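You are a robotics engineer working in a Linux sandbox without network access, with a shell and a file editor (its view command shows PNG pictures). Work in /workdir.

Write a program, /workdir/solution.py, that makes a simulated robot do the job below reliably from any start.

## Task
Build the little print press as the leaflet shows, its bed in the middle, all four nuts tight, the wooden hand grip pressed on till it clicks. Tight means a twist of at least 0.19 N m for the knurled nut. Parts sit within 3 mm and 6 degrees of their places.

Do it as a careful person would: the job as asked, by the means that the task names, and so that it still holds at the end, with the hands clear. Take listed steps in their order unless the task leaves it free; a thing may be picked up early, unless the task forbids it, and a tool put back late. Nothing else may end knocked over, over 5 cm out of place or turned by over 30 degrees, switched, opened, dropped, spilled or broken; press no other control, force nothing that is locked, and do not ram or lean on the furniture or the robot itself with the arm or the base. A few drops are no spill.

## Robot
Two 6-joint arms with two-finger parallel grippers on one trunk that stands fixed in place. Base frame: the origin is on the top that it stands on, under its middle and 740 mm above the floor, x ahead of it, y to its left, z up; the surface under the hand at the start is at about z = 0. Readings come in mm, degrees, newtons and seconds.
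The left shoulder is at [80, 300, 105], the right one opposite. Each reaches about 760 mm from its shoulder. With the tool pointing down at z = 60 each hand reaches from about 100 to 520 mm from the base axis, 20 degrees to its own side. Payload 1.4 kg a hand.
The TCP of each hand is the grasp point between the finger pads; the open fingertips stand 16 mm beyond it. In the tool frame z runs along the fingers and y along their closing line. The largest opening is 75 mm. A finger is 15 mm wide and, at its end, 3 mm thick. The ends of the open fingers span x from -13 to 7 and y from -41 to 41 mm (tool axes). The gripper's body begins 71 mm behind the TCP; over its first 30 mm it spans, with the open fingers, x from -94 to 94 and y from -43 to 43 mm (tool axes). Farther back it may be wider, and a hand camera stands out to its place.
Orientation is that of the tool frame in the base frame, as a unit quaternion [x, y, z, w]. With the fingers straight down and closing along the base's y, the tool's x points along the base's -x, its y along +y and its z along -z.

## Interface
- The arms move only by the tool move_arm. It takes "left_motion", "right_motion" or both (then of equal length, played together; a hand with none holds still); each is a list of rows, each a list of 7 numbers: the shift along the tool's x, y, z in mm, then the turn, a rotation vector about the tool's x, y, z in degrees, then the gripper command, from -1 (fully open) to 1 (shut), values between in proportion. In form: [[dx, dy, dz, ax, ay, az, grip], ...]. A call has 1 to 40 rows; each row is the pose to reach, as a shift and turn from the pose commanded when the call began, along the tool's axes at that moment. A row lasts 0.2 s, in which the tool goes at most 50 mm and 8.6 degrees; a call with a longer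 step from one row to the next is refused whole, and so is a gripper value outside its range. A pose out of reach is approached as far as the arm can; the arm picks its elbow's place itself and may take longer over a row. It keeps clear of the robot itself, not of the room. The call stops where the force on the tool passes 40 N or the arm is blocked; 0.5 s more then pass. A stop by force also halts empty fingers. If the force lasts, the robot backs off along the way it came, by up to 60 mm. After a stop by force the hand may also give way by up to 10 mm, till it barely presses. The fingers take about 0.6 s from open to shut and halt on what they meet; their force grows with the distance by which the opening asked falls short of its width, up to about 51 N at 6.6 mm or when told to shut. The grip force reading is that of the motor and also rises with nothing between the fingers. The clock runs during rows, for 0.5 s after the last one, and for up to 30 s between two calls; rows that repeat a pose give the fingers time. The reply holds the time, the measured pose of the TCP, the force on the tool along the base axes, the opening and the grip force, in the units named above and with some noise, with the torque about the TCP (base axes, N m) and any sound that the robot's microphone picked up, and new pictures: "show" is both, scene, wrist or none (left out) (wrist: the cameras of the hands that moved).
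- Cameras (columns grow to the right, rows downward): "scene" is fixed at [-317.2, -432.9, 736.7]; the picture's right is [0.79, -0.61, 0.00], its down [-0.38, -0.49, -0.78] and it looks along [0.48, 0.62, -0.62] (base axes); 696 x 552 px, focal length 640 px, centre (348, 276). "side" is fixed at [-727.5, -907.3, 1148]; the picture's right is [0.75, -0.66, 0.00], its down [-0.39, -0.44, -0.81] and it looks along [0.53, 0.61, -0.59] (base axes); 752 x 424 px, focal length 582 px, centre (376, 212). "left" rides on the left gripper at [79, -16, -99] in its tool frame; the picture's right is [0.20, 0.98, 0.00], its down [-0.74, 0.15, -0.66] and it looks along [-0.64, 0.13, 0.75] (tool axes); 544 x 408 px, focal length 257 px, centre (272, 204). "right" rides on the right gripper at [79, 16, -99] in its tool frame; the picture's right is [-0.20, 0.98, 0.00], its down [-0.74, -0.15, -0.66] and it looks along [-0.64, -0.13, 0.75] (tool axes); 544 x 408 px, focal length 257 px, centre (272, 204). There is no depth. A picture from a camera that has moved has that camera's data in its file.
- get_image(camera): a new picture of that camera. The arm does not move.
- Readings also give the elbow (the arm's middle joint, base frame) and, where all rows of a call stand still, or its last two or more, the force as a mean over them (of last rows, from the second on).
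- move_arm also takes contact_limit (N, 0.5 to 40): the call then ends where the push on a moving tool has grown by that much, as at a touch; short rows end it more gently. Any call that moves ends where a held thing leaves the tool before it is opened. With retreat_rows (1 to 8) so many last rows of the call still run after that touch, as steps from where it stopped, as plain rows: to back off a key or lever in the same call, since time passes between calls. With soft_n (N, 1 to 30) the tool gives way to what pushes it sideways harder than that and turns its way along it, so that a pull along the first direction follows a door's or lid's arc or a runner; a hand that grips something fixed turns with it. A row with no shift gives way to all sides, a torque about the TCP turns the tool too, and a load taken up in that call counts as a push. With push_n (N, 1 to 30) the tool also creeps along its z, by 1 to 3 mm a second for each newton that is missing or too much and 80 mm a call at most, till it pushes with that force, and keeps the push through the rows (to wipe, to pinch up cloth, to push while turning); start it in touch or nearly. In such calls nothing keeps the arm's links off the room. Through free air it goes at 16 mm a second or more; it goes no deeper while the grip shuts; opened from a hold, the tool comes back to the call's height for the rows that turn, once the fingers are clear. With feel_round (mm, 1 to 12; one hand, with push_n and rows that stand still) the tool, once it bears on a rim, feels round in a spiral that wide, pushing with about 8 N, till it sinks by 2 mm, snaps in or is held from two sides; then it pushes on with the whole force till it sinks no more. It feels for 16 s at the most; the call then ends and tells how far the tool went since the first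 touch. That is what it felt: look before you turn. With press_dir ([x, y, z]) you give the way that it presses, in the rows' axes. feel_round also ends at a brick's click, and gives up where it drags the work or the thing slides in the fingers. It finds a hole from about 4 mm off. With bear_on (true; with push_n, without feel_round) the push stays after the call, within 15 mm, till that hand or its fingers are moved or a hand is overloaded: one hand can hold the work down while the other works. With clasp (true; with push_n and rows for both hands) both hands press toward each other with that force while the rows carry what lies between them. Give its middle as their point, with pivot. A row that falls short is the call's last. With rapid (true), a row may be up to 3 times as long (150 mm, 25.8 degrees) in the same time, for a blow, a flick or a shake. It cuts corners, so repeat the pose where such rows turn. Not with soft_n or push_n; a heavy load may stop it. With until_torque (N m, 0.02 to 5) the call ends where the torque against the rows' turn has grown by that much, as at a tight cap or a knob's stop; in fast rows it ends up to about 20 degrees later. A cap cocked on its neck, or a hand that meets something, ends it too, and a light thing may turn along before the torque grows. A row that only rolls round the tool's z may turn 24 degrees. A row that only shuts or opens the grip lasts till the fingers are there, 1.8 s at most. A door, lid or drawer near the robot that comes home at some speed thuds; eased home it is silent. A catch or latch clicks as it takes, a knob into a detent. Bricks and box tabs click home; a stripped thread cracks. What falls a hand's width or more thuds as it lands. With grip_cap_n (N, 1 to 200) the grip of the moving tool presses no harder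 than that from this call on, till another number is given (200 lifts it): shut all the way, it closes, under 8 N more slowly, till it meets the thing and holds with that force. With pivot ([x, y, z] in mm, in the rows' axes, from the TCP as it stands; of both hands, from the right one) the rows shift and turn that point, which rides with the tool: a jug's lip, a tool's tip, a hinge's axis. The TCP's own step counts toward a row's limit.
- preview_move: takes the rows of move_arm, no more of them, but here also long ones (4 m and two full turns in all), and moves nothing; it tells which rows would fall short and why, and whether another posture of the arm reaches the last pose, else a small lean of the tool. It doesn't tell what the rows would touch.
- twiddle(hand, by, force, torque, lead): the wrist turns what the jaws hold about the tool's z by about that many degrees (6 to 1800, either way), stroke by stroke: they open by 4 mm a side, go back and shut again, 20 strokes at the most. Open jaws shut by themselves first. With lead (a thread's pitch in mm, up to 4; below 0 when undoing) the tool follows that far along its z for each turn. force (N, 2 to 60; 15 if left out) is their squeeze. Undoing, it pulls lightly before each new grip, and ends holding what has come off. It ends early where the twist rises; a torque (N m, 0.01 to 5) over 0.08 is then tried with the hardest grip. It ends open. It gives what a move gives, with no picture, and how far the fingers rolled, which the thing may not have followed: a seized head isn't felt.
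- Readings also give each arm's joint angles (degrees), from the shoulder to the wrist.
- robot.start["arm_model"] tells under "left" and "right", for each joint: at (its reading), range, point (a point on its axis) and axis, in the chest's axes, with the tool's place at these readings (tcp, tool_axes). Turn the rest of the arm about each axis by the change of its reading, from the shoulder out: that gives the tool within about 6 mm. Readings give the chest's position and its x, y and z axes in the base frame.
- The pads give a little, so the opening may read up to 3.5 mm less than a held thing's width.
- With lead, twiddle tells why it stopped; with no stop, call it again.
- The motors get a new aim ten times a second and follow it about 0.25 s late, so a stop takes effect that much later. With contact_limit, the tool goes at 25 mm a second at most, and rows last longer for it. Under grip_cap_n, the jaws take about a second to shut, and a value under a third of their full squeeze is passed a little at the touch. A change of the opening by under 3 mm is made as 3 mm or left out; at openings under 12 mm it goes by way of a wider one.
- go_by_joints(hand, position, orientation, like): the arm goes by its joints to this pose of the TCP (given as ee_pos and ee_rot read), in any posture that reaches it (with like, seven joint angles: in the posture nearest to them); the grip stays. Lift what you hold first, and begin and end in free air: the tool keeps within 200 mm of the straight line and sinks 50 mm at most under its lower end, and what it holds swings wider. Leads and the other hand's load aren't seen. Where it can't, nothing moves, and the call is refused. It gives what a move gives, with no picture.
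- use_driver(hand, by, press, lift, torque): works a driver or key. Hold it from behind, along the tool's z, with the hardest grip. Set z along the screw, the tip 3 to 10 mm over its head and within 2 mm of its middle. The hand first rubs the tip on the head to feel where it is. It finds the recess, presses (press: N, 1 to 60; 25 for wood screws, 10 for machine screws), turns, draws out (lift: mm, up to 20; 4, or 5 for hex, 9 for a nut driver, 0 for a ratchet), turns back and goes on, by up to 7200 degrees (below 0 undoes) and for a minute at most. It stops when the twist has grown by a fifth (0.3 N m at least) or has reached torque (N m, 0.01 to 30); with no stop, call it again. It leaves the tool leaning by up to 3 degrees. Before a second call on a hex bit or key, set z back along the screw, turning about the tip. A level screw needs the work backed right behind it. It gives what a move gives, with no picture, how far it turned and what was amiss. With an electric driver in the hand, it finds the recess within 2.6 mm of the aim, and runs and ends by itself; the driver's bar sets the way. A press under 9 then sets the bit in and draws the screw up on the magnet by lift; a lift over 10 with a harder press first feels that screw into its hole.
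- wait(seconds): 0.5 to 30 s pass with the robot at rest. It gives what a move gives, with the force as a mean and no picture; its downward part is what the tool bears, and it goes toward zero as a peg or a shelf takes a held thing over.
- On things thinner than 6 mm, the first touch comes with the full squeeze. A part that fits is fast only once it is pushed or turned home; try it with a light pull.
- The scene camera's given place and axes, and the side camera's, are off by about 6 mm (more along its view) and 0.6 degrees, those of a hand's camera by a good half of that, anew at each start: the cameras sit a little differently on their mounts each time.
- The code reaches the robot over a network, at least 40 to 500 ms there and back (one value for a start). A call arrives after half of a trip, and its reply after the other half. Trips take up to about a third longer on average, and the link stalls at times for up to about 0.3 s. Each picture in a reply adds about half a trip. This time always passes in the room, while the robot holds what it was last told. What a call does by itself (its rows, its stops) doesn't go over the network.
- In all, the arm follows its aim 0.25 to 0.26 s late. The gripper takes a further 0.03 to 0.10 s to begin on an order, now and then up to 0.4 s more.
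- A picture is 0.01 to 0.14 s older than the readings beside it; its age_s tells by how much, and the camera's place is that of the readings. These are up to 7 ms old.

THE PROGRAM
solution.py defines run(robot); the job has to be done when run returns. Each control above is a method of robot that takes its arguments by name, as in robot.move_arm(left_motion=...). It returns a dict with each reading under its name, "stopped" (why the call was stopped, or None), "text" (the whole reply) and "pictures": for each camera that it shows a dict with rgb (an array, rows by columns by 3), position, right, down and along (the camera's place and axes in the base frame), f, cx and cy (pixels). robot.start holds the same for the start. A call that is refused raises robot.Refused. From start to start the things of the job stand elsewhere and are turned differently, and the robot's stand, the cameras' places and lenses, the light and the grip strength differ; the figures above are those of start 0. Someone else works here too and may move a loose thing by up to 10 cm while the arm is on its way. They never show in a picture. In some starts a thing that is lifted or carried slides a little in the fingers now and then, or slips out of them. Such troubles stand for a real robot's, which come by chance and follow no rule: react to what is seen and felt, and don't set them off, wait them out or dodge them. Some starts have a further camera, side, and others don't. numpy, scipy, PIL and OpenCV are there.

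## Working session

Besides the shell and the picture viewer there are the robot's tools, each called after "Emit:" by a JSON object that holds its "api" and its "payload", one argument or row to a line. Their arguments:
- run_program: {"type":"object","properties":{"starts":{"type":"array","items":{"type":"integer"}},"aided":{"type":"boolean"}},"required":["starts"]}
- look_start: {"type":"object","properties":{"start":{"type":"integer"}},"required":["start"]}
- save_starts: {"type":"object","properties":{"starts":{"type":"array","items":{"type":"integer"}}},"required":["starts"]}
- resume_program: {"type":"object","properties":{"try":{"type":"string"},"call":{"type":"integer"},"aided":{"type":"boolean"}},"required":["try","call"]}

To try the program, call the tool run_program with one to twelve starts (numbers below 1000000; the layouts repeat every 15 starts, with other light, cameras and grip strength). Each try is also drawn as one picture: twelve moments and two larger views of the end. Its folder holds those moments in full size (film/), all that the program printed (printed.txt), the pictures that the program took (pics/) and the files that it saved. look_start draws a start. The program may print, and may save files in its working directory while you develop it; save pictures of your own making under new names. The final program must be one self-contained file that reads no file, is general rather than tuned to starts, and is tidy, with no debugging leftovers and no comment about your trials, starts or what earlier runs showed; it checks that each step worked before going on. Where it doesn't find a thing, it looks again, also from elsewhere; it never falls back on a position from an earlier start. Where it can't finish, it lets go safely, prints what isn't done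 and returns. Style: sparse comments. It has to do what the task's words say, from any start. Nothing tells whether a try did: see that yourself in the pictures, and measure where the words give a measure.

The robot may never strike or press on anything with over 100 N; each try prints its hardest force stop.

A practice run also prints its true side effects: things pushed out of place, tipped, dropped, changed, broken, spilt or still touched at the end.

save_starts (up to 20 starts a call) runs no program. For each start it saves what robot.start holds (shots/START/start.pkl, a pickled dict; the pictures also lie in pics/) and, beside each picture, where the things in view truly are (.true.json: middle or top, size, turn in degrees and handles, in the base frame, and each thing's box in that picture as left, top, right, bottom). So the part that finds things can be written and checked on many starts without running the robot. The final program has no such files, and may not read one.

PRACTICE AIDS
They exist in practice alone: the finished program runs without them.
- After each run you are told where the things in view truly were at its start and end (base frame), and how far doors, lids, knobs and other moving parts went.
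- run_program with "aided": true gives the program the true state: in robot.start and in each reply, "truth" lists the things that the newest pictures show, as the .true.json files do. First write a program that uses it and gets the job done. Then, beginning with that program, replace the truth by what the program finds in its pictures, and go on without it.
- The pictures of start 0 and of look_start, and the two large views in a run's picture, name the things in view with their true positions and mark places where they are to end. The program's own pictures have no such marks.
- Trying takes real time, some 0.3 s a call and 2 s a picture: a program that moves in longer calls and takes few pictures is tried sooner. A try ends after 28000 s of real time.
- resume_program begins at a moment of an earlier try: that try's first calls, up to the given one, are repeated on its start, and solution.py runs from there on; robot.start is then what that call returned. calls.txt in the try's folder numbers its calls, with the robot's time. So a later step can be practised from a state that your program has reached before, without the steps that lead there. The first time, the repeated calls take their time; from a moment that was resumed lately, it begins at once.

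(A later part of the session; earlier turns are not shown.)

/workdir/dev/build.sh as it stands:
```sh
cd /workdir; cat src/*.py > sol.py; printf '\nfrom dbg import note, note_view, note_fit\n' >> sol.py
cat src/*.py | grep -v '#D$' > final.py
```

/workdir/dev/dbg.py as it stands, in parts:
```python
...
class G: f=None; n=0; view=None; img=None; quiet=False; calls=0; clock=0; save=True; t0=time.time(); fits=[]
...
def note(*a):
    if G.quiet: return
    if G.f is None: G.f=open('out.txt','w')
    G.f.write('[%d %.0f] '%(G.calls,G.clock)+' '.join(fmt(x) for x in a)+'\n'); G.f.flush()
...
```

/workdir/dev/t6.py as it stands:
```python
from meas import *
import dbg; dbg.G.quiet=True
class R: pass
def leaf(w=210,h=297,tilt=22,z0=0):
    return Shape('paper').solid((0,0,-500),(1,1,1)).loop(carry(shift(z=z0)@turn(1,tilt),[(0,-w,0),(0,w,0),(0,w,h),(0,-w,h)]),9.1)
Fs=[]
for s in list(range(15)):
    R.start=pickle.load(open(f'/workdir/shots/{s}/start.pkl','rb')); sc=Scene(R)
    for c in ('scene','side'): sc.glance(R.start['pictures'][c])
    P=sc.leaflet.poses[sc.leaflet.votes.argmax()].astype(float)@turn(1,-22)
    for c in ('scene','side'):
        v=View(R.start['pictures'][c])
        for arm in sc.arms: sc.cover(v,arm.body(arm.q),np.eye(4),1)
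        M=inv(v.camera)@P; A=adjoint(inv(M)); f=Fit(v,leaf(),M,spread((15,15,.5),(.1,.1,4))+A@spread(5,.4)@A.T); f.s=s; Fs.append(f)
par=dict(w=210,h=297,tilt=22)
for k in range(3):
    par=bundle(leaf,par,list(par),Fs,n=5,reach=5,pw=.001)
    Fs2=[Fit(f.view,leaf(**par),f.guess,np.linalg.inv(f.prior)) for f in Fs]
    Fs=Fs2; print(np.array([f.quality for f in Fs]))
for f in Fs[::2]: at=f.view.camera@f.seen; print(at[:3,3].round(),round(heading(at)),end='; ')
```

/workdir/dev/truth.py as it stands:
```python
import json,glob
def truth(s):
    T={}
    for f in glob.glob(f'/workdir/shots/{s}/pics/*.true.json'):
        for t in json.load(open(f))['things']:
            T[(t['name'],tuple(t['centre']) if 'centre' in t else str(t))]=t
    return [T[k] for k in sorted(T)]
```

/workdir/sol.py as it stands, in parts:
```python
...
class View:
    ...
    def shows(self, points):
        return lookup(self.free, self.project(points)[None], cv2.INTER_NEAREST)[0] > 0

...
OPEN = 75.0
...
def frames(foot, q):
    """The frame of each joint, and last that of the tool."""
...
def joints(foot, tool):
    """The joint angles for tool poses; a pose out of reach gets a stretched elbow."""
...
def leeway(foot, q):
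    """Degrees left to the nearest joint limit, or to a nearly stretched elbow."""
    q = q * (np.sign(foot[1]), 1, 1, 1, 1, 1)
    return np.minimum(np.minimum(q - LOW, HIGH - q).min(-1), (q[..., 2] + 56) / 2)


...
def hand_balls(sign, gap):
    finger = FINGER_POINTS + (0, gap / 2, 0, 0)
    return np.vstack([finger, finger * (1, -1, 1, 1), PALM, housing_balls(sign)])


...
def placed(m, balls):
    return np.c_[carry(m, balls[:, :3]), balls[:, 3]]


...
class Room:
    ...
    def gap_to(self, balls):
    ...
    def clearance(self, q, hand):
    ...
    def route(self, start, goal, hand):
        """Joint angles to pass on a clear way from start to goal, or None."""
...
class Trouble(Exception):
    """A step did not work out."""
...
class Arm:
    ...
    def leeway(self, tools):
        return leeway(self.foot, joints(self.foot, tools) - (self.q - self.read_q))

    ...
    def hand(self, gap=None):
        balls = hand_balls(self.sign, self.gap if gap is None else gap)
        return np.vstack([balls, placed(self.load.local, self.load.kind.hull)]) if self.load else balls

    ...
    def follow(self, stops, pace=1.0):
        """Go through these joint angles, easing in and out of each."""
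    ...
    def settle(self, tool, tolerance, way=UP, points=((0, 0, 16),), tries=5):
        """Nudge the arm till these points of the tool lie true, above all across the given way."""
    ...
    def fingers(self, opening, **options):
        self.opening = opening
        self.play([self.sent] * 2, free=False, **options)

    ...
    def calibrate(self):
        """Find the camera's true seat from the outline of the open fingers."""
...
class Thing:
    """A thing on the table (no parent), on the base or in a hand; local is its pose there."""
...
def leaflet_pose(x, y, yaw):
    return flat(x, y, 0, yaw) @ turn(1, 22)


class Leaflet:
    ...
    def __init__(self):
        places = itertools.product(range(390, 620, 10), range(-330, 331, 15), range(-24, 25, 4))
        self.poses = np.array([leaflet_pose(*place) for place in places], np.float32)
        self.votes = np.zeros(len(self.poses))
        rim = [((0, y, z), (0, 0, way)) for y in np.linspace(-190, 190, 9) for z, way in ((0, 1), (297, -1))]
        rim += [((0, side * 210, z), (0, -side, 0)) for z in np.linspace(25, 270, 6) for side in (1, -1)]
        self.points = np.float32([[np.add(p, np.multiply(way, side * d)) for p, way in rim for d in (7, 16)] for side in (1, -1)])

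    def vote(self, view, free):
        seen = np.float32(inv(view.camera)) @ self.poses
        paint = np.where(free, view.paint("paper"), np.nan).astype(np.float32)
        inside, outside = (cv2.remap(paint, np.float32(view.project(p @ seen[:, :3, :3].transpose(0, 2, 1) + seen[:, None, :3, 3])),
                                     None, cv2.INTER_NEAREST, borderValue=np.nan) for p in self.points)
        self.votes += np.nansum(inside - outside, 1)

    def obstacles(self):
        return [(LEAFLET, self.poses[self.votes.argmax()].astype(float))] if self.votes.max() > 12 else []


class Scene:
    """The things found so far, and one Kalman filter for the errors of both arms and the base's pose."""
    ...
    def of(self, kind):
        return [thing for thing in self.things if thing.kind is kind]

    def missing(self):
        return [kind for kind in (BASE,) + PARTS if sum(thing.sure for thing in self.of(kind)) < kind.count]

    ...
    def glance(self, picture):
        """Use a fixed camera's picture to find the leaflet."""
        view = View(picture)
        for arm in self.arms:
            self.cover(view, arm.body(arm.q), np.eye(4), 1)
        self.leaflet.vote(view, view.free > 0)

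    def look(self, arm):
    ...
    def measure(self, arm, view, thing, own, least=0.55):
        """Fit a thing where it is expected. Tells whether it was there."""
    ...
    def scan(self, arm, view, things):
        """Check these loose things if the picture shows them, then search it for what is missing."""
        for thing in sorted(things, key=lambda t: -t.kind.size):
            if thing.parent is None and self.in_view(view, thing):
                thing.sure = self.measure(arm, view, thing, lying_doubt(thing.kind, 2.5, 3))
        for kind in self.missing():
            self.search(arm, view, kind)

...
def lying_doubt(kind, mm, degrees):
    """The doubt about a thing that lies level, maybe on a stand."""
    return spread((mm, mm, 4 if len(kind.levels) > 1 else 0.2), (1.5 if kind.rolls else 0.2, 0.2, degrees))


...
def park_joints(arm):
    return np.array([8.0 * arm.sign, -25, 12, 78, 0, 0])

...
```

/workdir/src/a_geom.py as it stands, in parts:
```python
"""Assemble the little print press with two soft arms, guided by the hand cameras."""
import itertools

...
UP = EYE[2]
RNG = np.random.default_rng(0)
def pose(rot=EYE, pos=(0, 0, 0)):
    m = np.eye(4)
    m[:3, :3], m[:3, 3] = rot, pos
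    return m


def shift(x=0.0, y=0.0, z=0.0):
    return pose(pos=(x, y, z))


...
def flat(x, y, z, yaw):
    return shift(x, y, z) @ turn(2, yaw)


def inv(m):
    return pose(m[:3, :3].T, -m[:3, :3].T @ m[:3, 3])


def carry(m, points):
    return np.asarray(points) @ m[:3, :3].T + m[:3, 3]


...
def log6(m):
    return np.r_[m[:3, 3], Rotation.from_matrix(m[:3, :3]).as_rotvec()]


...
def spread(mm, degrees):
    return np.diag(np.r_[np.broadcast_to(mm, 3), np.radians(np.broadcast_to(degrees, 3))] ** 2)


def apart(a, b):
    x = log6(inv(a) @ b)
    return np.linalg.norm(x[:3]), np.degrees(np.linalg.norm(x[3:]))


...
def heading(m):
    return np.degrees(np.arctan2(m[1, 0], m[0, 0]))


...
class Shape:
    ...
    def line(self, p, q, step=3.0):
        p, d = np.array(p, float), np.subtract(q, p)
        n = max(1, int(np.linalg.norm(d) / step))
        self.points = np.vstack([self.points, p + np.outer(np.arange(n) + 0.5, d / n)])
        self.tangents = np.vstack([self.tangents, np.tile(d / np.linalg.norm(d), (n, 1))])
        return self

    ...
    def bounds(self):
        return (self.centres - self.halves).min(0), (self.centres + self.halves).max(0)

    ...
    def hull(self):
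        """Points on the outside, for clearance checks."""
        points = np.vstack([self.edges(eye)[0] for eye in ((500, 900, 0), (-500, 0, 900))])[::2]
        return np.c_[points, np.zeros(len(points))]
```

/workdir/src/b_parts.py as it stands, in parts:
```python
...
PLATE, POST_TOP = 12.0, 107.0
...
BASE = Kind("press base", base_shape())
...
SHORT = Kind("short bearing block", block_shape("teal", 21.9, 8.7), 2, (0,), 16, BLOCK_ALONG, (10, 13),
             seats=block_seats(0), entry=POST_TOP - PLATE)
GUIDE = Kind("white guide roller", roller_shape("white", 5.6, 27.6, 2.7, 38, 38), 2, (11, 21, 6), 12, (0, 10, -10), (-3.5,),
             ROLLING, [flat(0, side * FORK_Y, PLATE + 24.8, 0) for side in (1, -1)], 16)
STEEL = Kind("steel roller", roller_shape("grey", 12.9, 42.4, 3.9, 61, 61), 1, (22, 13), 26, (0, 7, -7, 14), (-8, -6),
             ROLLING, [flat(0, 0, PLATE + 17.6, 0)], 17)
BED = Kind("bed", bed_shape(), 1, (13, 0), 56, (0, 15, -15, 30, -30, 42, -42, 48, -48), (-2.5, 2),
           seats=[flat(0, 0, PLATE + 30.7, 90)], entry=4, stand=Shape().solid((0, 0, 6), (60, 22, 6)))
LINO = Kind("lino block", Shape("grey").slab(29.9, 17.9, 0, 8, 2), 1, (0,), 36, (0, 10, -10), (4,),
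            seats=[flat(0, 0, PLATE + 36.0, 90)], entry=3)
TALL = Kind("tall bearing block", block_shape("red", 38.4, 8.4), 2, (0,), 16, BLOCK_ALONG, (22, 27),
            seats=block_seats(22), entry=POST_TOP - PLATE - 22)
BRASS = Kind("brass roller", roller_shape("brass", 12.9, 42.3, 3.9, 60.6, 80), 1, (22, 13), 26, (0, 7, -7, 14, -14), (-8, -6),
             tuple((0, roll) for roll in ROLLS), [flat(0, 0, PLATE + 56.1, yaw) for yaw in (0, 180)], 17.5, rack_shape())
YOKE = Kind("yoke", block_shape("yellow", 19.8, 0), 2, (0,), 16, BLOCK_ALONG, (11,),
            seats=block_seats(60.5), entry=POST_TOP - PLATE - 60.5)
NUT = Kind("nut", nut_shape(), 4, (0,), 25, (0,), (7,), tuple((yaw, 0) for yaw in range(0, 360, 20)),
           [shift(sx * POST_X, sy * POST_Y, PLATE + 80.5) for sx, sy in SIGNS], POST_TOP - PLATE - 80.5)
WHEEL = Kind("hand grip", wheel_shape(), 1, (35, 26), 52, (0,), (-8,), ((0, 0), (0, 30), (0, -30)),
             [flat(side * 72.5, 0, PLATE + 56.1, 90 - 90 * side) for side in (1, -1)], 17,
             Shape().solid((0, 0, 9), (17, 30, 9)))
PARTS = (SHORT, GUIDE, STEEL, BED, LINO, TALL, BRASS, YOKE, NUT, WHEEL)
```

```bash
cd /workdir/dev; sed -i 's/for k in range(3)/for k in range(5)/; s/^par=dict(w=210,h=297,tilt=22)/par=dict(w=215,h=288,tilt=29); Fs=[Fit(f.view,leaf(**par),f.guess@shift(-15),np.linalg.inv(f.prior)) for f in Fs]/; s/; print(np.array(\[f.quality for f in Fs\]))/; print(np.mean([f.quality for f in Fs]))/' t6.py; python t6.py
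```

```text
w=216.32(0.36) h=291.07(0.33) tilt=30.03(0.09) bias 0.00 rms 0.162
0.92035836
w=212.95(0.33) h=294.83(0.33) tilt=30.14(0.08) bias 0.00 rms 0.143
0.97051156
w=213.29(0.33) h=298.89(0.33) tilt=30.14(0.08) bias 0.00 rms 0.100
0.97935593
w=210.73(0.30) h=301.33(0.33) tilt=30.09(0.08) bias 0.00 rms 0.077
0.99100035
w=210.74(0.30) h=301.35(0.33) tilt=30.08(0.08) bias 0.00 rms 0.080
0.9935214
[517. 192.  11.] 1; [460.  12.  -2.] -1; [511. -32. -10.] 0; [505.  54.  -5.] 0; [510. 202.  -3.] -3; [449. 147.   6.] 5; [524.  43.  -5.] 2; [507. -93.   6.] 1; [511.   3.   5.] 1; [520. -17.  -6.] -2; [ 509. -267.   -7.] 2; [452. 146.  -1.] 1; [483.   6.  10.] -4; [486. 203.   6.] 1; [ 491. -233.   13.] 3; 
```

```bash
cd /workdir; sed -i 's/@ turn(1, 22)/@ turn(1, 30)/; s/((0, 1), (297, -1))/((0, 1), (301, -1))/' src/f_scene.py
sed -i 's/^LEAFLET = .*/LEAFLET = Shape().solid((45, 0, 150), (55, 222, 160))/' src/b_parts.py
cat > src/g_plan.py <<'E'


# ---------------------------------------------------------------- choosing grips and views

STANDOFF, LIFT, PLAY = 70.0, 36.0, 7.0


def way_in(kind, seat):
    """The direction (base axes) from which a part comes to its seat, and from how far."""
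    if kind is WHEEL:
        return seat[:3, 0], kind.entry + 22
    return UP, POST_TOP + 17 - seat[2, 3] - kind.shape.bounds()[0][2]


class Reach:
    """The ways in which an arm can hold a part at one place; moves are the steps to and from it."""

    def __init__(self, arm, kind, at, room, moves, opening, grips):
        self.arm, self.kind, self.at, self.room, self.hand = arm, kind, at, room, hand_balls(arm.sign, opening)
        tools = at @ np.array([m for m, _ in kind.turns]) @ np.array(grips)[:, None]
        self.paths = np.stack([before @ tools @ after for before, after in moves], 2)
        spare = arm.leeway(self.paths).min(2)
        self.costs = np.where(spare > 3, np.maximum(0, 12 - spare) / 5 + [cost for _, cost in kind.turns], np.inf)
        self.bounds, self.checked = self.costs.min(1), {}

    def cost(self, g, t):
        if (g, t) not in self.checked:
            least = np.inf if np.isfinite(self.costs[g, t]) else 0
            for q in joints(self.arm.foot, self.paths[g, t]):
                if least > 1.3:
                    least = min(least, self.room.clearance(q, self.hand))
            self.checked[g, t] = self.costs[g, t] + max(0, 6 - least) / 2.5 if least > 1.3 else np.inf
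        return self.checked[g, t]

    def best(self, g):
        """The cost of grip g here, and the part's turn that goes with it."""
        best = np.inf, None
        for t in np.argsort(self.costs[g]):
            if self.costs[g, t] < best[0] and self.cost(g, t) < best[0]:
                best = self.cost(g, t), self.kind.turns[t][0]
        self.bounds[g] = best[0]
        return best


def on_table(arm, kind, at, room, grips=None):
    same = np.eye(4)
    moves = [(same, shift(z=-d)) for d in (0, 18, 42, STANDOFF)] + [(shift(z=d), same) for d in (LIFT / 2, LIFT)]
    return Reach(arm, kind, at, room, moves, min(OPEN, kind.width + 2 * PLAY), grips or [grip for _, grip in kind.grips])


def on_press(arm, kind, base, seat, room, grips=None):
    way, rise = way_in(kind, seat)
    moves = [(shift(*(base.at[:3, :3] @ way * d)), np.eye(4)) for d in np.linspace(0, rise, int(rise / 22) + 2)]
    reach = Reach(arm, kind, base.at @ seat, room, moves, kind.width + 7, grips or [grip for _, grip in kind.grips])
    reach.seat = seat
    return reach


Move = collections.namedtuple("Move", "cost grip source take goal put")


def best_move(pairs, limit=np.inf):
    """The cheapest way from a source to a goal, among these pairs of reaches."""
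    best = None
    options = [(kind_cost + a.bounds[g] + b.bounds[g], i, g) for i, (a, b) in enumerate(pairs)
               for g, (kind_cost, _) in enumerate(a.kind.grips)]
    for bound, i, g in sorted(options):
        if bound >= limit:
            break
        (source, goal), (cost, grip) = pairs[i], pairs[i][0].kind.grips[g]
        put_cost, put = goal.best(g)
        if cost + put_cost + source.bounds[g] < limit:
            take_cost, take = source.best(g)
            if cost + put_cost + take_cost < limit:
                limit = cost + put_cost + take_cost
                best = Move(limit, grip, source, take, goal, put)
    return best


def free_places(scene, thing):
    """Poses on bare table, the roomiest ones near the middle first."""
    kind, room = thing.kind, scene.room(scene.arms[0], [thing], parked=True)
    middle = np.array([260, np.clip((scene.base.at[1, 3] + thing.at[1, 3]) / 4, -120, 120)])
    spots = sorted(itertools.product(range(100, 460, 30), range(-420, 421, 30)), key=lambda p: np.linalg.norm(p - middle))
    for x, y in spots:
        for yaw in (0,) if kind is NUT else RNG.permutation(np.arange(0, 360, 30))[:5]:
            at = flat(x, y, kind.levels[-1], yaw)
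            if room.gap_to(placed(at, kind.hull[::3])) > 18 and room.gap_to(np.array([(x, y, 10, 20.0)])) > 10:
                yield at


def plan(scene, things, seats):
    """The next move for one of these things: to a seat if possible, else to a place that leads on to one."""
    kind = things[0].kind
    goals = {arm: [on_press(arm, kind, scene.base, seat, scene.room(arm, things, parked=True)) for seat in seats]
             for arm in scene.arms}
    rooms = {(arm, thing): scene.room(arm, [thing], parked=True) for arm in scene.arms for thing in things}
    sources = {key: on_table(key[0], kind, key[1].at, room) for key, room in rooms.items()}
    for (arm, thing), source in sources.items():
        source.thing = thing
    best = best_move([(source, goal) for source in sources.values() for goal in goals[source.arm]])
    limit = best.cost - 3 if best else np.inf
    for thing in things:
        for count, at in enumerate(free_places(scene, thing)):
            if limit < 1.5 or count > (40 if best else 400):
                break
            there = [on_table(arm, kind, at, rooms[arm, thing]) for arm in scene.arms]
            onward = best_move([(reach, goal) for reach in there for goal in goals[reach.arm]], limit)
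            first = onward and best_move([(sources[reach.arm, thing], reach) for reach in there], limit - onward.cost)
            if first:
                best, limit = first, first.cost + onward.cost - 0.3
    return best


class Survey:
    """Chooses postures that show the parts of the table that have not been seen lately."""

    def __init__(self, scene):
        self.scene = scene
        cells = np.array([(x, y, 8.0) for x in range(-90, 640, 30) for y in range(-750, 840, 30)])
        reach = np.min([np.linalg.norm((cells - arm.foot)[:, :2], axis=1) for arm in scene.arms], 0)
        self.cells = cells[(reach > 70) & (reach < 560) & (np.hypot(cells[:, 0], cells[:, 1]) > 75)]
        self.wanted, self.postures = np.ones(len(self.cells)), {}
        for arm in scene.arms:
            qs = RNG.uniform((-85, -40, -25, 40, -40, -105), (85, 20, 60, 82, 40, 105), (2500, 6))
            tools = np.array([frames(arm.foot, q)[-1] for q in qs])
            keep = (tools[:, 2, 3] > 165) & (tools[:, 2, 3] < 290) & (tools[:, 2, 2] < -0.75)
            self.postures[arm] = qs[keep], tools[keep]

    @staticmethod
    def shown(cameras, points, far):
        """Whether points lie in the clear upper part of a hand camera's picture."""
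        p = (points - cameras[..., None, :3, 3]) @ cameras[..., :3, :3]
        depth = np.maximum(p[..., 2], 1)
        return (np.abs(p[..., 0]) < 0.85 * depth) & (p[..., 1] > -0.62 * depth) & (p[..., 1] < -0.2 * depth) \
            & (np.linalg.norm(p, axis=-1) < far)

    def views(self, points, weights, far, arms):
        """Postures that show these points, the best first."""
        options = []
        for arm in arms:
            qs, tools = self.postures[arm]
            gains = self.shown(tools @ arm.mount, points, far) @ weights
            scores = gains * RNG.uniform(0.9, 1, len(qs)) / (1 + np.abs(qs - arm.q).max(1) / 400)
            options += [(scores[i], arm, qs[i]) for i in np.argsort(-scores)[:150] if gains[i] > 0]
        rooms = {arm: self.scene.room(arm, parked=True) for arm in arms}
        for _, arm, q in sorted(options, key=lambda option: -option[0]):
            if rooms[arm].clearance(q, arm.hand(OPEN)) > 18:
                yield arm, q

    def next_view(self):
        things = self.scene.things
        known = np.array([t.at[:3, 3] for t in things if t.sure] or [(280, 0, 0)])
        weights = np.exp(-(np.linalg.norm(self.cells - np.median(known, 0), axis=1) / 480) ** 2)
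        for thing in things:
            if not thing.sure:
                weights += 8 * np.exp(-(np.linalg.norm(self.cells - thing.at[:3, 3], axis=1) / 110) ** 2)
        for shape, at in self.scene.leaflet.obstacles():
            weights *= shape.distance(carry(inv(at), self.cells)) > 0
        return next(self.views(self.cells, weights * self.wanted, 350, self.scene.arms), None)

    def mark(self, view):
        shown = self.shown(view.camera, self.cells, 360)
        clear = view.shows(carry(inv(view.camera), self.cells))
        self.wanted[shown] *= np.where(clear[shown], 0.12, 0.5)
E
cat > src/h_job.py <<'E'


# ---------------------------------------------------------------- the job

class Job:
    def __init__(self, robot):
        self.robot, self.scene = robot, Scene(robot)
        self.survey = Survey(self.scene)
        self.seats = {kind: list(kind.seats) for kind in PARTS}

    # -- getting about

    def travel(self, arm, goal):
        """Take the arm to these joint angles on a clear way, with the other arm parked."""
        other = self.scene.other(arm)
        if np.abs(other.q - park_joints(other)).max() > 8:
            self.drive(other, park_joints(other))
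        self.drive(arm, goal)

    def drive(self, arm, goal):
        for _ in range(3):
            stops = self.scene.room(arm).route(arm.q, goal, arm.hand(max(arm.gap, arm.opening)))
            if stops is None:
                raise Trouble("no clear way for the arm")
            if arm.follow(stops):
                return
            self.check_hold(arm)
            arm.line(shift(z=15) @ arm.at)
        raise Trouble("the arm was stopped on its way")

    def check_hold(self, arm):
        if arm.load and not -5 < arm.gap - arm.load.kind.width < 4:
            thing, arm.load = arm.load, None
            thing.local, thing.parent, thing.sure = flat(*thing.at[:2, 3], thing.kind.levels[-1], heading(thing.at)), None, False
            self.survey.wanted[:] = 1
            raise Trouble(f"the {thing.kind.name} is not in the hand")

    def start(self):
        for name, picture in self.robot.start["pictures"].items():
            if name not in ("left", "right"):
                self.scene.glance(picture)
        for arm in self.scene.arms:
            if not arm.calibrate():
                arm.follow([arm.q, park_joints(arm)])
                arm.calibrate()
            if np.abs(arm.q - park_joints(arm)).max() > 8:
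                arm.follow([arm.q, park_joints(arm)])
        self.explore(lambda: not self.scene.missing(), 16)

    def explore(self, enough, limit):
        scene = self.scene
        for _ in range(limit):
            choice = None if enough() else self.survey.next_view()
            if choice is None:
                break
            arm, q = choice
            arm.opening = OPEN
            self.travel(arm, q)
            view = scene.look(arm)
            scene.leaflet.vote(view, view.free > 0)
            scene.scan(arm, view, scene.things)
            self.survey.mark(view)

    # -- picking and placing

    def pick(self, move):
        """Take the thing as planned. Tells False where it has to be planned anew."""
        scene, arm, thing, kind = self.scene, move.source.arm, move.source.thing, move.source.kind
        planned = thing.at
        arm.opening = OPEN
        self.travel(arm, joints(arm.foot, planned @ move.take @ move.grip @ shift(z=-STANDOFF)))
        view = scene.look(arm)
        thing.sure = scene.measure(arm, view, thing, lying_doubt(kind, 4, 4))
        scene.scan(arm, view, [t for t in scene.things if t is not thing and apart(t.at, planned)[0] < 110 + t.kind.size / 2])
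        if not thing.sure or apart(thing.at, planned)[0] > 15:
            self.survey.wanted[:] = 1
            return False
        reach = on_table(arm, kind, thing.at, scene.room(arm, [thing]), [move.grip])
        turns = [apart(thing.at @ m, planned @ move.take)[1] for m, _ in kind.turns]
        if min(turns) > 15 or not np.isfinite(reach.cost(0, np.argmin(turns))):
            return False
        thing.local = thing.local @ kind.turns[np.argmin(turns)][0]
        tool = thing.at @ move.grip
        arm.opening = min(OPEN, kind.width + 2 * PLAY)
        arm.line(tool @ shift(z=-30))
        arm.settle(tool @ shift(z=-30), 1.5, tool[:3, 2], tries=2)
        if not arm.line(tool, 8, contact_limit=8):
            arm.line(tool @ shift(z=-STANDOFF))
            raise Trouble(f"the fingers met something on the way to the {kind.name}")
        arm.settle(tool, 0.8, tool[:3, 0], tries=2)
        arm.fingers(0)
        note("grip", kind.name, "gap", arm.gap, "off", log6(inv(tool) @ arm.at)[:3])  #D
        if not -5 < arm.gap - kind.width < 4:
            arm.fingers(min(OPEN, kind.width + 2 * PLAY))
            arm.line(tool @ shift(z=-STANDOFF))
            raise Trouble(f"the fingers missed the {kind.name}")
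        held = inv(arm.at) @ thing.at
        thing.local, thing.parent, arm.load = shift(held[0, 3], 0, held[2, 3]) @ pose(move.grip[:3, :3].T), arm, thing
        arm.line(shift(z=LIFT) @ arm.at, 8)
        self.check_hold(arm)
        return True

    def sight(self, arm, base=True):
        """Measure the held thing, and the base with it."""
        scene, thing = self.scene, arm.load
        view = scene.look(arm)
        self.check_hold(arm)
        if base and not any(scene.measure(arm, view, scene.base, lying_doubt(BASE, *d), 0.45) for d in ((0.3, 0.15), (8, 4))):
            raise Trouble("the base is not where it was")
        if not any(scene.measure(arm, view, thing, spread((d, 0.3, d), (0.4, 1.3 * d, 0.4))) for d in (2, 7)):
            raise Trouble(f"the {thing.kind.name} cannot be made out in the hand")

    def let_go(self, arm, parent):
        thing, arm.load = arm.load, None
        thing.local, thing.parent = inv(parent.at) @ thing.at if parent else thing.at, parent
        arm.fingers(min(OPEN, thing.kind.width + 7))
        return thing

    def put_down(self, arm, at):
        thing = arm.load
        self.travel(arm, joints(arm.foot, shift(z=LIFT) @ at @ inv(thing.local)))
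        self.sight(arm, base=False)
        tool = at @ inv(thing.local)
        arm.line(shift(z=8) @ tool)
        arm.settle(shift(z=8) @ tool, 2, tries=1)
        arm.line(shift(z=-4) @ tool, 2, contact_limit=4, free=False)
        self.let_go(arm, None)
        thing.local = flat(*thing.at[:2, 3], at[2, 3], heading(thing.at))
        arm.fingers(min(OPEN, thing.kind.width + 2 * PLAY))
        arm.line(arm.at @ shift(z=-STANDOFF))

    def insert(self, arm, seat):
        """Bring the held part onto its guides and along them. Returns the tool pose for a distance from the seat."""
        base, thing, kind = self.scene.base, arm.load, arm.load.kind
        way, rise = way_in(kind, seat)

        def tool(distance):
            return base.at @ shift(*(way * distance)) @ seat @ inv(thing.local)

        def distance():
            return (inv(base.at) @ thing.at - seat)[:3, 3] @ way

        self.travel(arm, joints(arm.foot, tool(rise)))
        self.sight(arm)
        room = self.scene.room(arm)
        if not np.isfinite(on_press(arm, kind, base, seat, room, [inv(thing.local)]).cost(0, 0)):
            note("grip no longer fits", thing.local)  #D
        ends = carry(thing.local, [(side * min(kind.size / 2, 45) * (kind not in (NUT, WHEEL)), 0, 0) for side in (1, -1)])
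        if rise > kind.entry + 25:
            arm.settle(tool(rise), 2, tries=2)
        arm.line(tool(kind.entry + 5))
        for attempt in range(8):
            if attempt % 2 == 0:
                self.sight(arm)
            miss = arm.settle(tool(kind.entry + 2.5), 0.7, base.at[:3, :3] @ way, ends)
            depth = max(0, kind.entry - 6)
            through = arm.line(tool(depth), 2, contact_limit=5, free=False)
            note("peck", kind.name, "miss", miss, "through", through, "dist", distance(), "aim", depth, arm.force)  #D
            self.check_hold(arm)
            if distance() < depth + 2:
                return tool, distance
            arm.line(tool(kind.entry + 4), 4, free=False)
        raise Trouble(f"the {kind.name} does not go onto its guides")

    def seat(self, arm, seat):
        scene, kind = self.scene, arm.load.kind
        tool, distance = self.insert(arm, seat)
        if distance() > 8:
            arm.line(tool(5), 5, contact_limit=10, free=False)
        arm.line(tool(-1.5), 2, contact_limit=4, free=False)
        note("down", kind.name, distance(), arm.force)  #D
        thing = self.let_go(arm, scene.base)
        thing.local = seat
        arm.line(shift(z=way_in(kind, seat)[1]) @ arm.at, 10)
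        self.inspect(arm, thing, seat)

    def inspect(self, arm, thing, seat):
        scene = self.scene
        arm.fingers(OPEN)
        view = scene.look(arm)
        scene.measure(arm, view, scene.base, lying_doubt(BASE, 0.5, 0.3), 0.45)
        found = scene.measure(arm, view, thing, spread(1.5, 1))
        note("inspect", thing.kind.name, found, log6(inv(seat) @ thing.local)[:3], np.degrees(log6(inv(seat) @ thing.local)[3:]))  #D

    def fit_one(self, kind):
        scene = self.scene

        def loose():
            return [thing for thing in scene.of(kind) if thing.sure and not thing.done]

        self.explore(lambda: loose() and scene.base and scene.base.sure, 14)
        if not loose() or not scene.base:
            raise Trouble(f"no {kind.name if scene.base else BASE.name} found")
        move = plan(scene, loose(), self.seats[kind])
        if move is None:
            raise Trouble(f"no way to take the {kind.name} to its place")
        arm, thing = move.source.arm, move.source.thing
        note("PLAN", kind.name, arm.side, "cost", move.cost, "from", thing.at[:3, 3], "to", move.goal.at[:3, 3], "grip", move.grip[:3, 3], np.degrees(np.arccos(-move.grip[2, 2])) * np.sign(-move.grip[2, 0]), hasattr(move.goal, "seat"))  #D
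        if not self.pick(move):
            return
        if not hasattr(move.goal, "seat"):
            return self.put_down(arm, move.goal.at @ move.put)
        self.seat(arm, move.goal.seat @ move.put)
        thing.done = True
        self.seats[kind] = [seat for seat in self.seats[kind] if seat is not move.goal.seat]

    def build(self, kinds=PARTS):
        for kind in kinds:
            for attempt in range(6 + 5 * kind.count):
                if sum(thing.done for thing in self.scene.of(kind)) == kind.count:
                    break
                try:
                    self.fit_one(kind)
                except Trouble as trouble:
                    note("TROUBLE", trouble)  #D
                    if any(arm.load for arm in self.scene.arms):
                        raise
            else:
                raise Trouble(f"the {kind.name} could not be fitted")
E
sed -i 's/^import itertools/import collections\nimport itertools/' src/a_geom.py; sh dev/build.sh
cat > dev/fake.py <<'E'
# planner-only check of all layouts, with true places
import sys; sys.path[:0]=['/workdir','/workdir/dev']
import sol,dbg,pickle,time
from sol import *
from truth import truth
dbg.G.quiet=True
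NAME={'press base':BASE,'short bearing block':SHORT,'tall bearing block':TALL,'yoke':YOKE,'plain steel roller':STEEL,'brass drive roller':BRASS,'white guide roller':GUIDE,'press bed':BED,'lino block':LINO,'knurled nut':NUT}
def setup(s):
    class R: start=pickle.load(open(f'/workdir/shots/{s}/start.pkl','rb'))
    job=Job(R); sc=job.scene
    for c in ('scene','side'): sc.glance(R.start['pictures'][c])
    for t in truth(s):
        k=NAME[t['name']]; x,y,z=t['centre']; yaw=t['yaw']+(0 if k is BASE else 90)
        if k in(STEEL,BRASS,GUIDE): yaw=-90 if z>15 else -90+RNG.normal(0,12)
        else: z=t['foot_top_z'][0]
        if k is BRASS: y+=9.5; br=(x,y)
        th=Thing(k,flat(x,y,z,yaw)); sc.things.append(th)
        if k.stand: sc.fixtures.append((k.stand,flat(x,y,0,yaw)))
        if k is BASE: sc.base=th
    sc.things.append(Thing(WHEEL,flat(br[0]-44,br[1]-155,35,-90))); sc.fixtures.append((WHEEL.stand,flat(br[0]-44,br[1]-155,0,-90)))
    while len(sc.of(NUT))<4: sc.things.append(Thing(NUT,flat(br[0]+190,br[1]-140-40*len(sc.of(NUT)),0,0)))
    for a in sc.arms: a.read_q=park_joints(a)
    return job
def pitch(g): return np.degrees(np.arccos(-g[2,2]))*np.sign(-g[2,0])
if __name__=='__main__':
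  for s in map(int,sys.argv[1:]):
    job=setup(s); sc=job.scene; out=[]; t0=time.time()
    for kind in PARTS:
        n=0
        while sum(t.done for t in sc.of(kind))<kind.count and n<kind.count*3:
            n+=1; m=plan(sc,[t for t in sc.of(kind) if not t.done],job.seats[kind])
            if m is None:
                out.append(kind.name[:5]+':NONE')
                for t,se in zip([t for t in sc.of(kind) if not t.done],job.seats[kind]): t.local,t.parent,t.done=se,sc.base,True
                break
            arm,th=m.source.arm,m.source.thing; seat=hasattr(m.goal,'seat')
            q0=joints(arm.foot,th.at@m.take@m.grip@shift(z=-STANDOFF)); r0=sc.room(arm).route(park_joints(arm),q0,arm.hand(75))
            q1=joints(arm.foot,shift(z=LIFT)@th.at@m.take@m.grip)
            th.local,th.parent,arm.load=inv(m.grip),arm,th
            way,rise=way_in(kind,m.goal.seat) if seat else (UP,LIFT)
            q2=joints(arm.foot,shift(*(sc.base.at[:3,:3]@way*rise))@m.goal.at@m.put@m.grip); r1=sc.room(arm).route(q1,q2,arm.hand(kind.width)); arm.load=None
            if seat:
                th.local,th.parent,th.done=m.goal.seat,sc.base,True
                job.seats[kind]=[x for x in job.seats[kind] if x is not m.goal.seat]
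                if kind is BRASS: job.seats[WHEEL]=[x for x in WHEEL.seats if x[0,0]*m.goal.seat[0,0]>0]
            else: th.local,th.parent=m.goal.at,None
            out.append(f"{kind.name[:4]}{arm.side[0].upper()}{'' if seat else '>T'} {m.cost:.1f}/{pitch(m.grip):.0f}"+('!r0' if r0 is None else '')+('!r1' if r1 is None else ''))
    print(s,'%.0fs'%(time.time()-t0),' | '.join(out),flush=True)
E
cd dev; export OMP_NUM_THREADS=1; (python fake.py 0 1 2 3 4 5 6 7 > /tmp/o1 2>&1 &  python fake.py 8 9 10 11 12 13 14 >/tmp/o2 2>&1; wait); cat /tmp/o1 /tmp/o2
```

```text
0 14s shorL 3.2/8 | shorL>T 0.1/15 | shorR 2.8/40 | whitL 0.1/15 | whitL 1.5/15 | steeL 0.5/15 | bedL 4.7/-20 | linoL 4.0/0 | tallL 1.7/8 | tallL>T 0.0/8 | tallR 1.6/40 | brasL 0.4/8 | yokeL 2.2/8 | yokeL>T 0.1/15 | yokeR 2.3/40 | nutL 0.0/8 | nutL 0.0/8 | nutR 0.9/30 | nutR 1.6/40 | handR 3.6/-10
1 24s shorR 2.0/15 | shorR 2.0/15 | whitR 1.5/15 | whitR 2.0/8 | steeR 2.0/15 | bedR 4.2/40 | linoL 4.8/22 | tallL 1.8/15 | tall :NONE | brasR 0.4/8 | yokeR 0.7/15 | yokeL>T 0.0/8 | yokeR 0.7/15 | nutR 0.0/8 | nutR 0.0/8 | nutR 0.0/8 | nutR 1.2/8 | handR 2.8/-10
2 8s shorL 2.0/15 | shorR 2.4/15 | whitR 1.5/15 | whitR 3.1/22 | steeR 0.4/22 | bedL 4.5/-20 | linoL 4.0/22 | tallL 0.4/22 | tallL 1.4/30 | brasR 0.7/22 | yokeL 0.7/15 | yokeL 1.3/30 | nutR 0.1/15 | nutR 0.1/15 | nutR 0.4/22 | nutR 0.9/30 | handR 3.1/-10
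3 11s shorL 2.0/15 | shorL 2.6/40 | whitR 0.1/15 | whitR 2.7/22 | steeR 0.6/22 | bedL 4.9/-20 | linoR 3.1/22 | tallL 0.1/15 | tallL 0.9/30 | brasR 1.0/22 | yokeL 1.7/8 | yokeL>T 0.3/0 | yokeL 0.9/22 | nutL 0.1/15 | nutR 0.1/15 | nutR 0.1/15 | nutR 0.4/22 | handR 2.1/-10
4 12s shorL 1.9/8 | shorR 3.4/30 | whitR 1.8/22 | whitL 2.0/15 | steeL 0.4/22 | bedL 4.0/40 | linoL 2.8/15 | tallL 0.1/15 | tallL 0.1/15 | brasL 0.9/8 | yokeL 0.7/15 | yokeL 0.7/15 | nutL 0.0/8 | nutR 0.4/22 | nutL 0.9/-10 | nutR 1.5/30 | handR 5.6/40
5 12s shorL 2.0/15 | shorL 2.5/8 | whitL 1.8/22 | whitR 1.8/22 | steeL 0.4/22 | bedL 4.0/40 | linoL 2.7/8 | tallL 0.1/15 | tallL 2.4/8 | brasL 0.6/15 | yokeL 0.7/15 | yokeL 0.7/15 | nutR 0.1/15 | nutR 0.4/22 | nutR 0.9/30 | nutR 4.1/30 | handR>T 0.0/8 | handR 3.0/50
6 18s shorL 2.0/8 | shorL 2.0/15 | whitR 0.1/15 | whitR 2.4/22 | steeR 0.4/22 | bedL 5.9/0 | linoL 3.1/22 | tallL 0.1/15 | tallL>T 3.6/-20 | tallL 0.3/15 | brasR 0.4/15 | yokeL 0.7/15 | yokeL 0.8/15 | nutR 0.0/8 | nutR 0.0/8 | nutR 0.1/15 | nutR 0.1/15 | handR>T 0.4/0 | handR 3.0/50
7 13s shorR 2.0/15 | shorR 2.0/15 | whitR 1.5/15 | whitR 2.4/22 | steeR 0.7/15 | bedL 3.4/-20 | linoR 2.8/8 | tallR 0.1/15 | tallL 0.9/30 | brasR 0.4/8 | yokeL 1.0/22 | yokeL>T 0.0/8 | yokeR 1.4/15 | nutR 0.0/8 | nutR 0.0/8 | nutR 0.4/22 | nutR 0.4/22 | handR 5.5/-10
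8 9s shorR 2.0/15 | shorL 2.0/15 | whitR 0.1/15 | whitR 1.8/22 | steeR 0.4/22 | bedL 3.9/-20 | linoR 3.4/22 | tallL 0.4/15 | tallL 2.1/22 | brasR 0.4/15 | yokeL 0.7/15 | yokeL 3.0/-10 | nutR 0.0/8 | nutR 0.1/15 | nutR 0.1/15 | nutR 2.3/-10 | handR 5.3/-10
9 38s shorL 2.0/15 | short:NONE | whitR 0.1/15 | whitR 1.5/15 | steeR 0.4/22 | bedL 5.9/22 | linoR>T 1.8/15 | linoL 3.3/15 | tallL 0.1/15 | tallL 0.9/15 | brasR 0.4/15 | yokeL 0.7/15 | yokeL 1.1/15 | nutR 0.1/15 | nutR 0.1/15 | nutR 0.5/22 | nutR 0.5/22 | handR>T 0.4/0 | handR 3.0/50
10 9s shorR 1.9/8 | shorR 1.9/8 | whitR 0.6/15 | whitR 2.2/22 | steeR 0.7/22 | bedR 4.9/30 | linoR 2.8/15 | tallR 0.1/15 | tallL>T 0.3/0 | tallR 0.1/15 | brasR 0.9/15 | yokeR 0.7/15 | yokeR 1.1/15 | nutR 0.0/8 | nutR 0.0/8 | nutR 0.6/22 | nutR 1.6/30 | handR>T 0.1/15 | handR 1.6/-10
11 15s shorL 2.0/15 | shorR 2.6/40 | whitR 1.5/15 | whitL 4.2/22 | steeL 0.4/22 | bedL 4.0/40 | linoL 2.8/15 | tallL 0.1/15 | tallL 0.4/22 | brasL 0.4/15 | yokeL 0.7/15 | yokeL 0.7/15 | nutL 0.1/8 | nutR 0.1/15 | nutR 0.1/15 | nutR 1.3/30 | handR>T 0.9/8 | handL 3.4/-10
12 29s shorR 2.0/15 | shorR 2.6/40 | whitR 0.1/15 | whitR 2.8/15 | steeR 0.4/22 | bedL 4.8/-20 | linoL 5.1/15 | tallL 1.7/8 | tallR 3.4/40 | brasR 0.7/15 | yokeL 2.1/15 | yoke:NONE | nutR 0.0/8 | nutR 0.1/15 | nutR 0.1/15 | nutR 1.4/-10 | handR 1.8/-10
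13 24s shorL 2.4/15 | shorL 3.0/15 | whitL 0.1/15 | whitL 2.4/22 | steeL 0.4/22 | bedL 4.3/-20 | linoL 6.1/-30 | tallL 1.2/15 | tallL 1.7/15 | brasL 0.4/8 | yokeL 1.5/15 | yoke:NONE | nutL 0.9/30 | nutL 0.9/30 | nutR>T 0.1/15 | nutL 0.0/8 | nutR>T 0.0/8 | nutL 0.1/15 | hand :NONE
14 13s shorR 2.0/15 | shorR 2.7/15 | whitR 1.5/15 | whitR 2.4/15 | steeR 0.4/22 | bedR 4.0/40 | linoR 4.9/8 | tallR 0.4/15 | tallL>T 1.9/8 | tallR 1.0/30 | brasR 0.4/8 | yokeR 0.7/15 | yokeR 1.9/15 | nutR 0.0/8 | nutR 0.0/8 | nutR 0.1/15 | nutR 1.6/30 | hand :NONE
```

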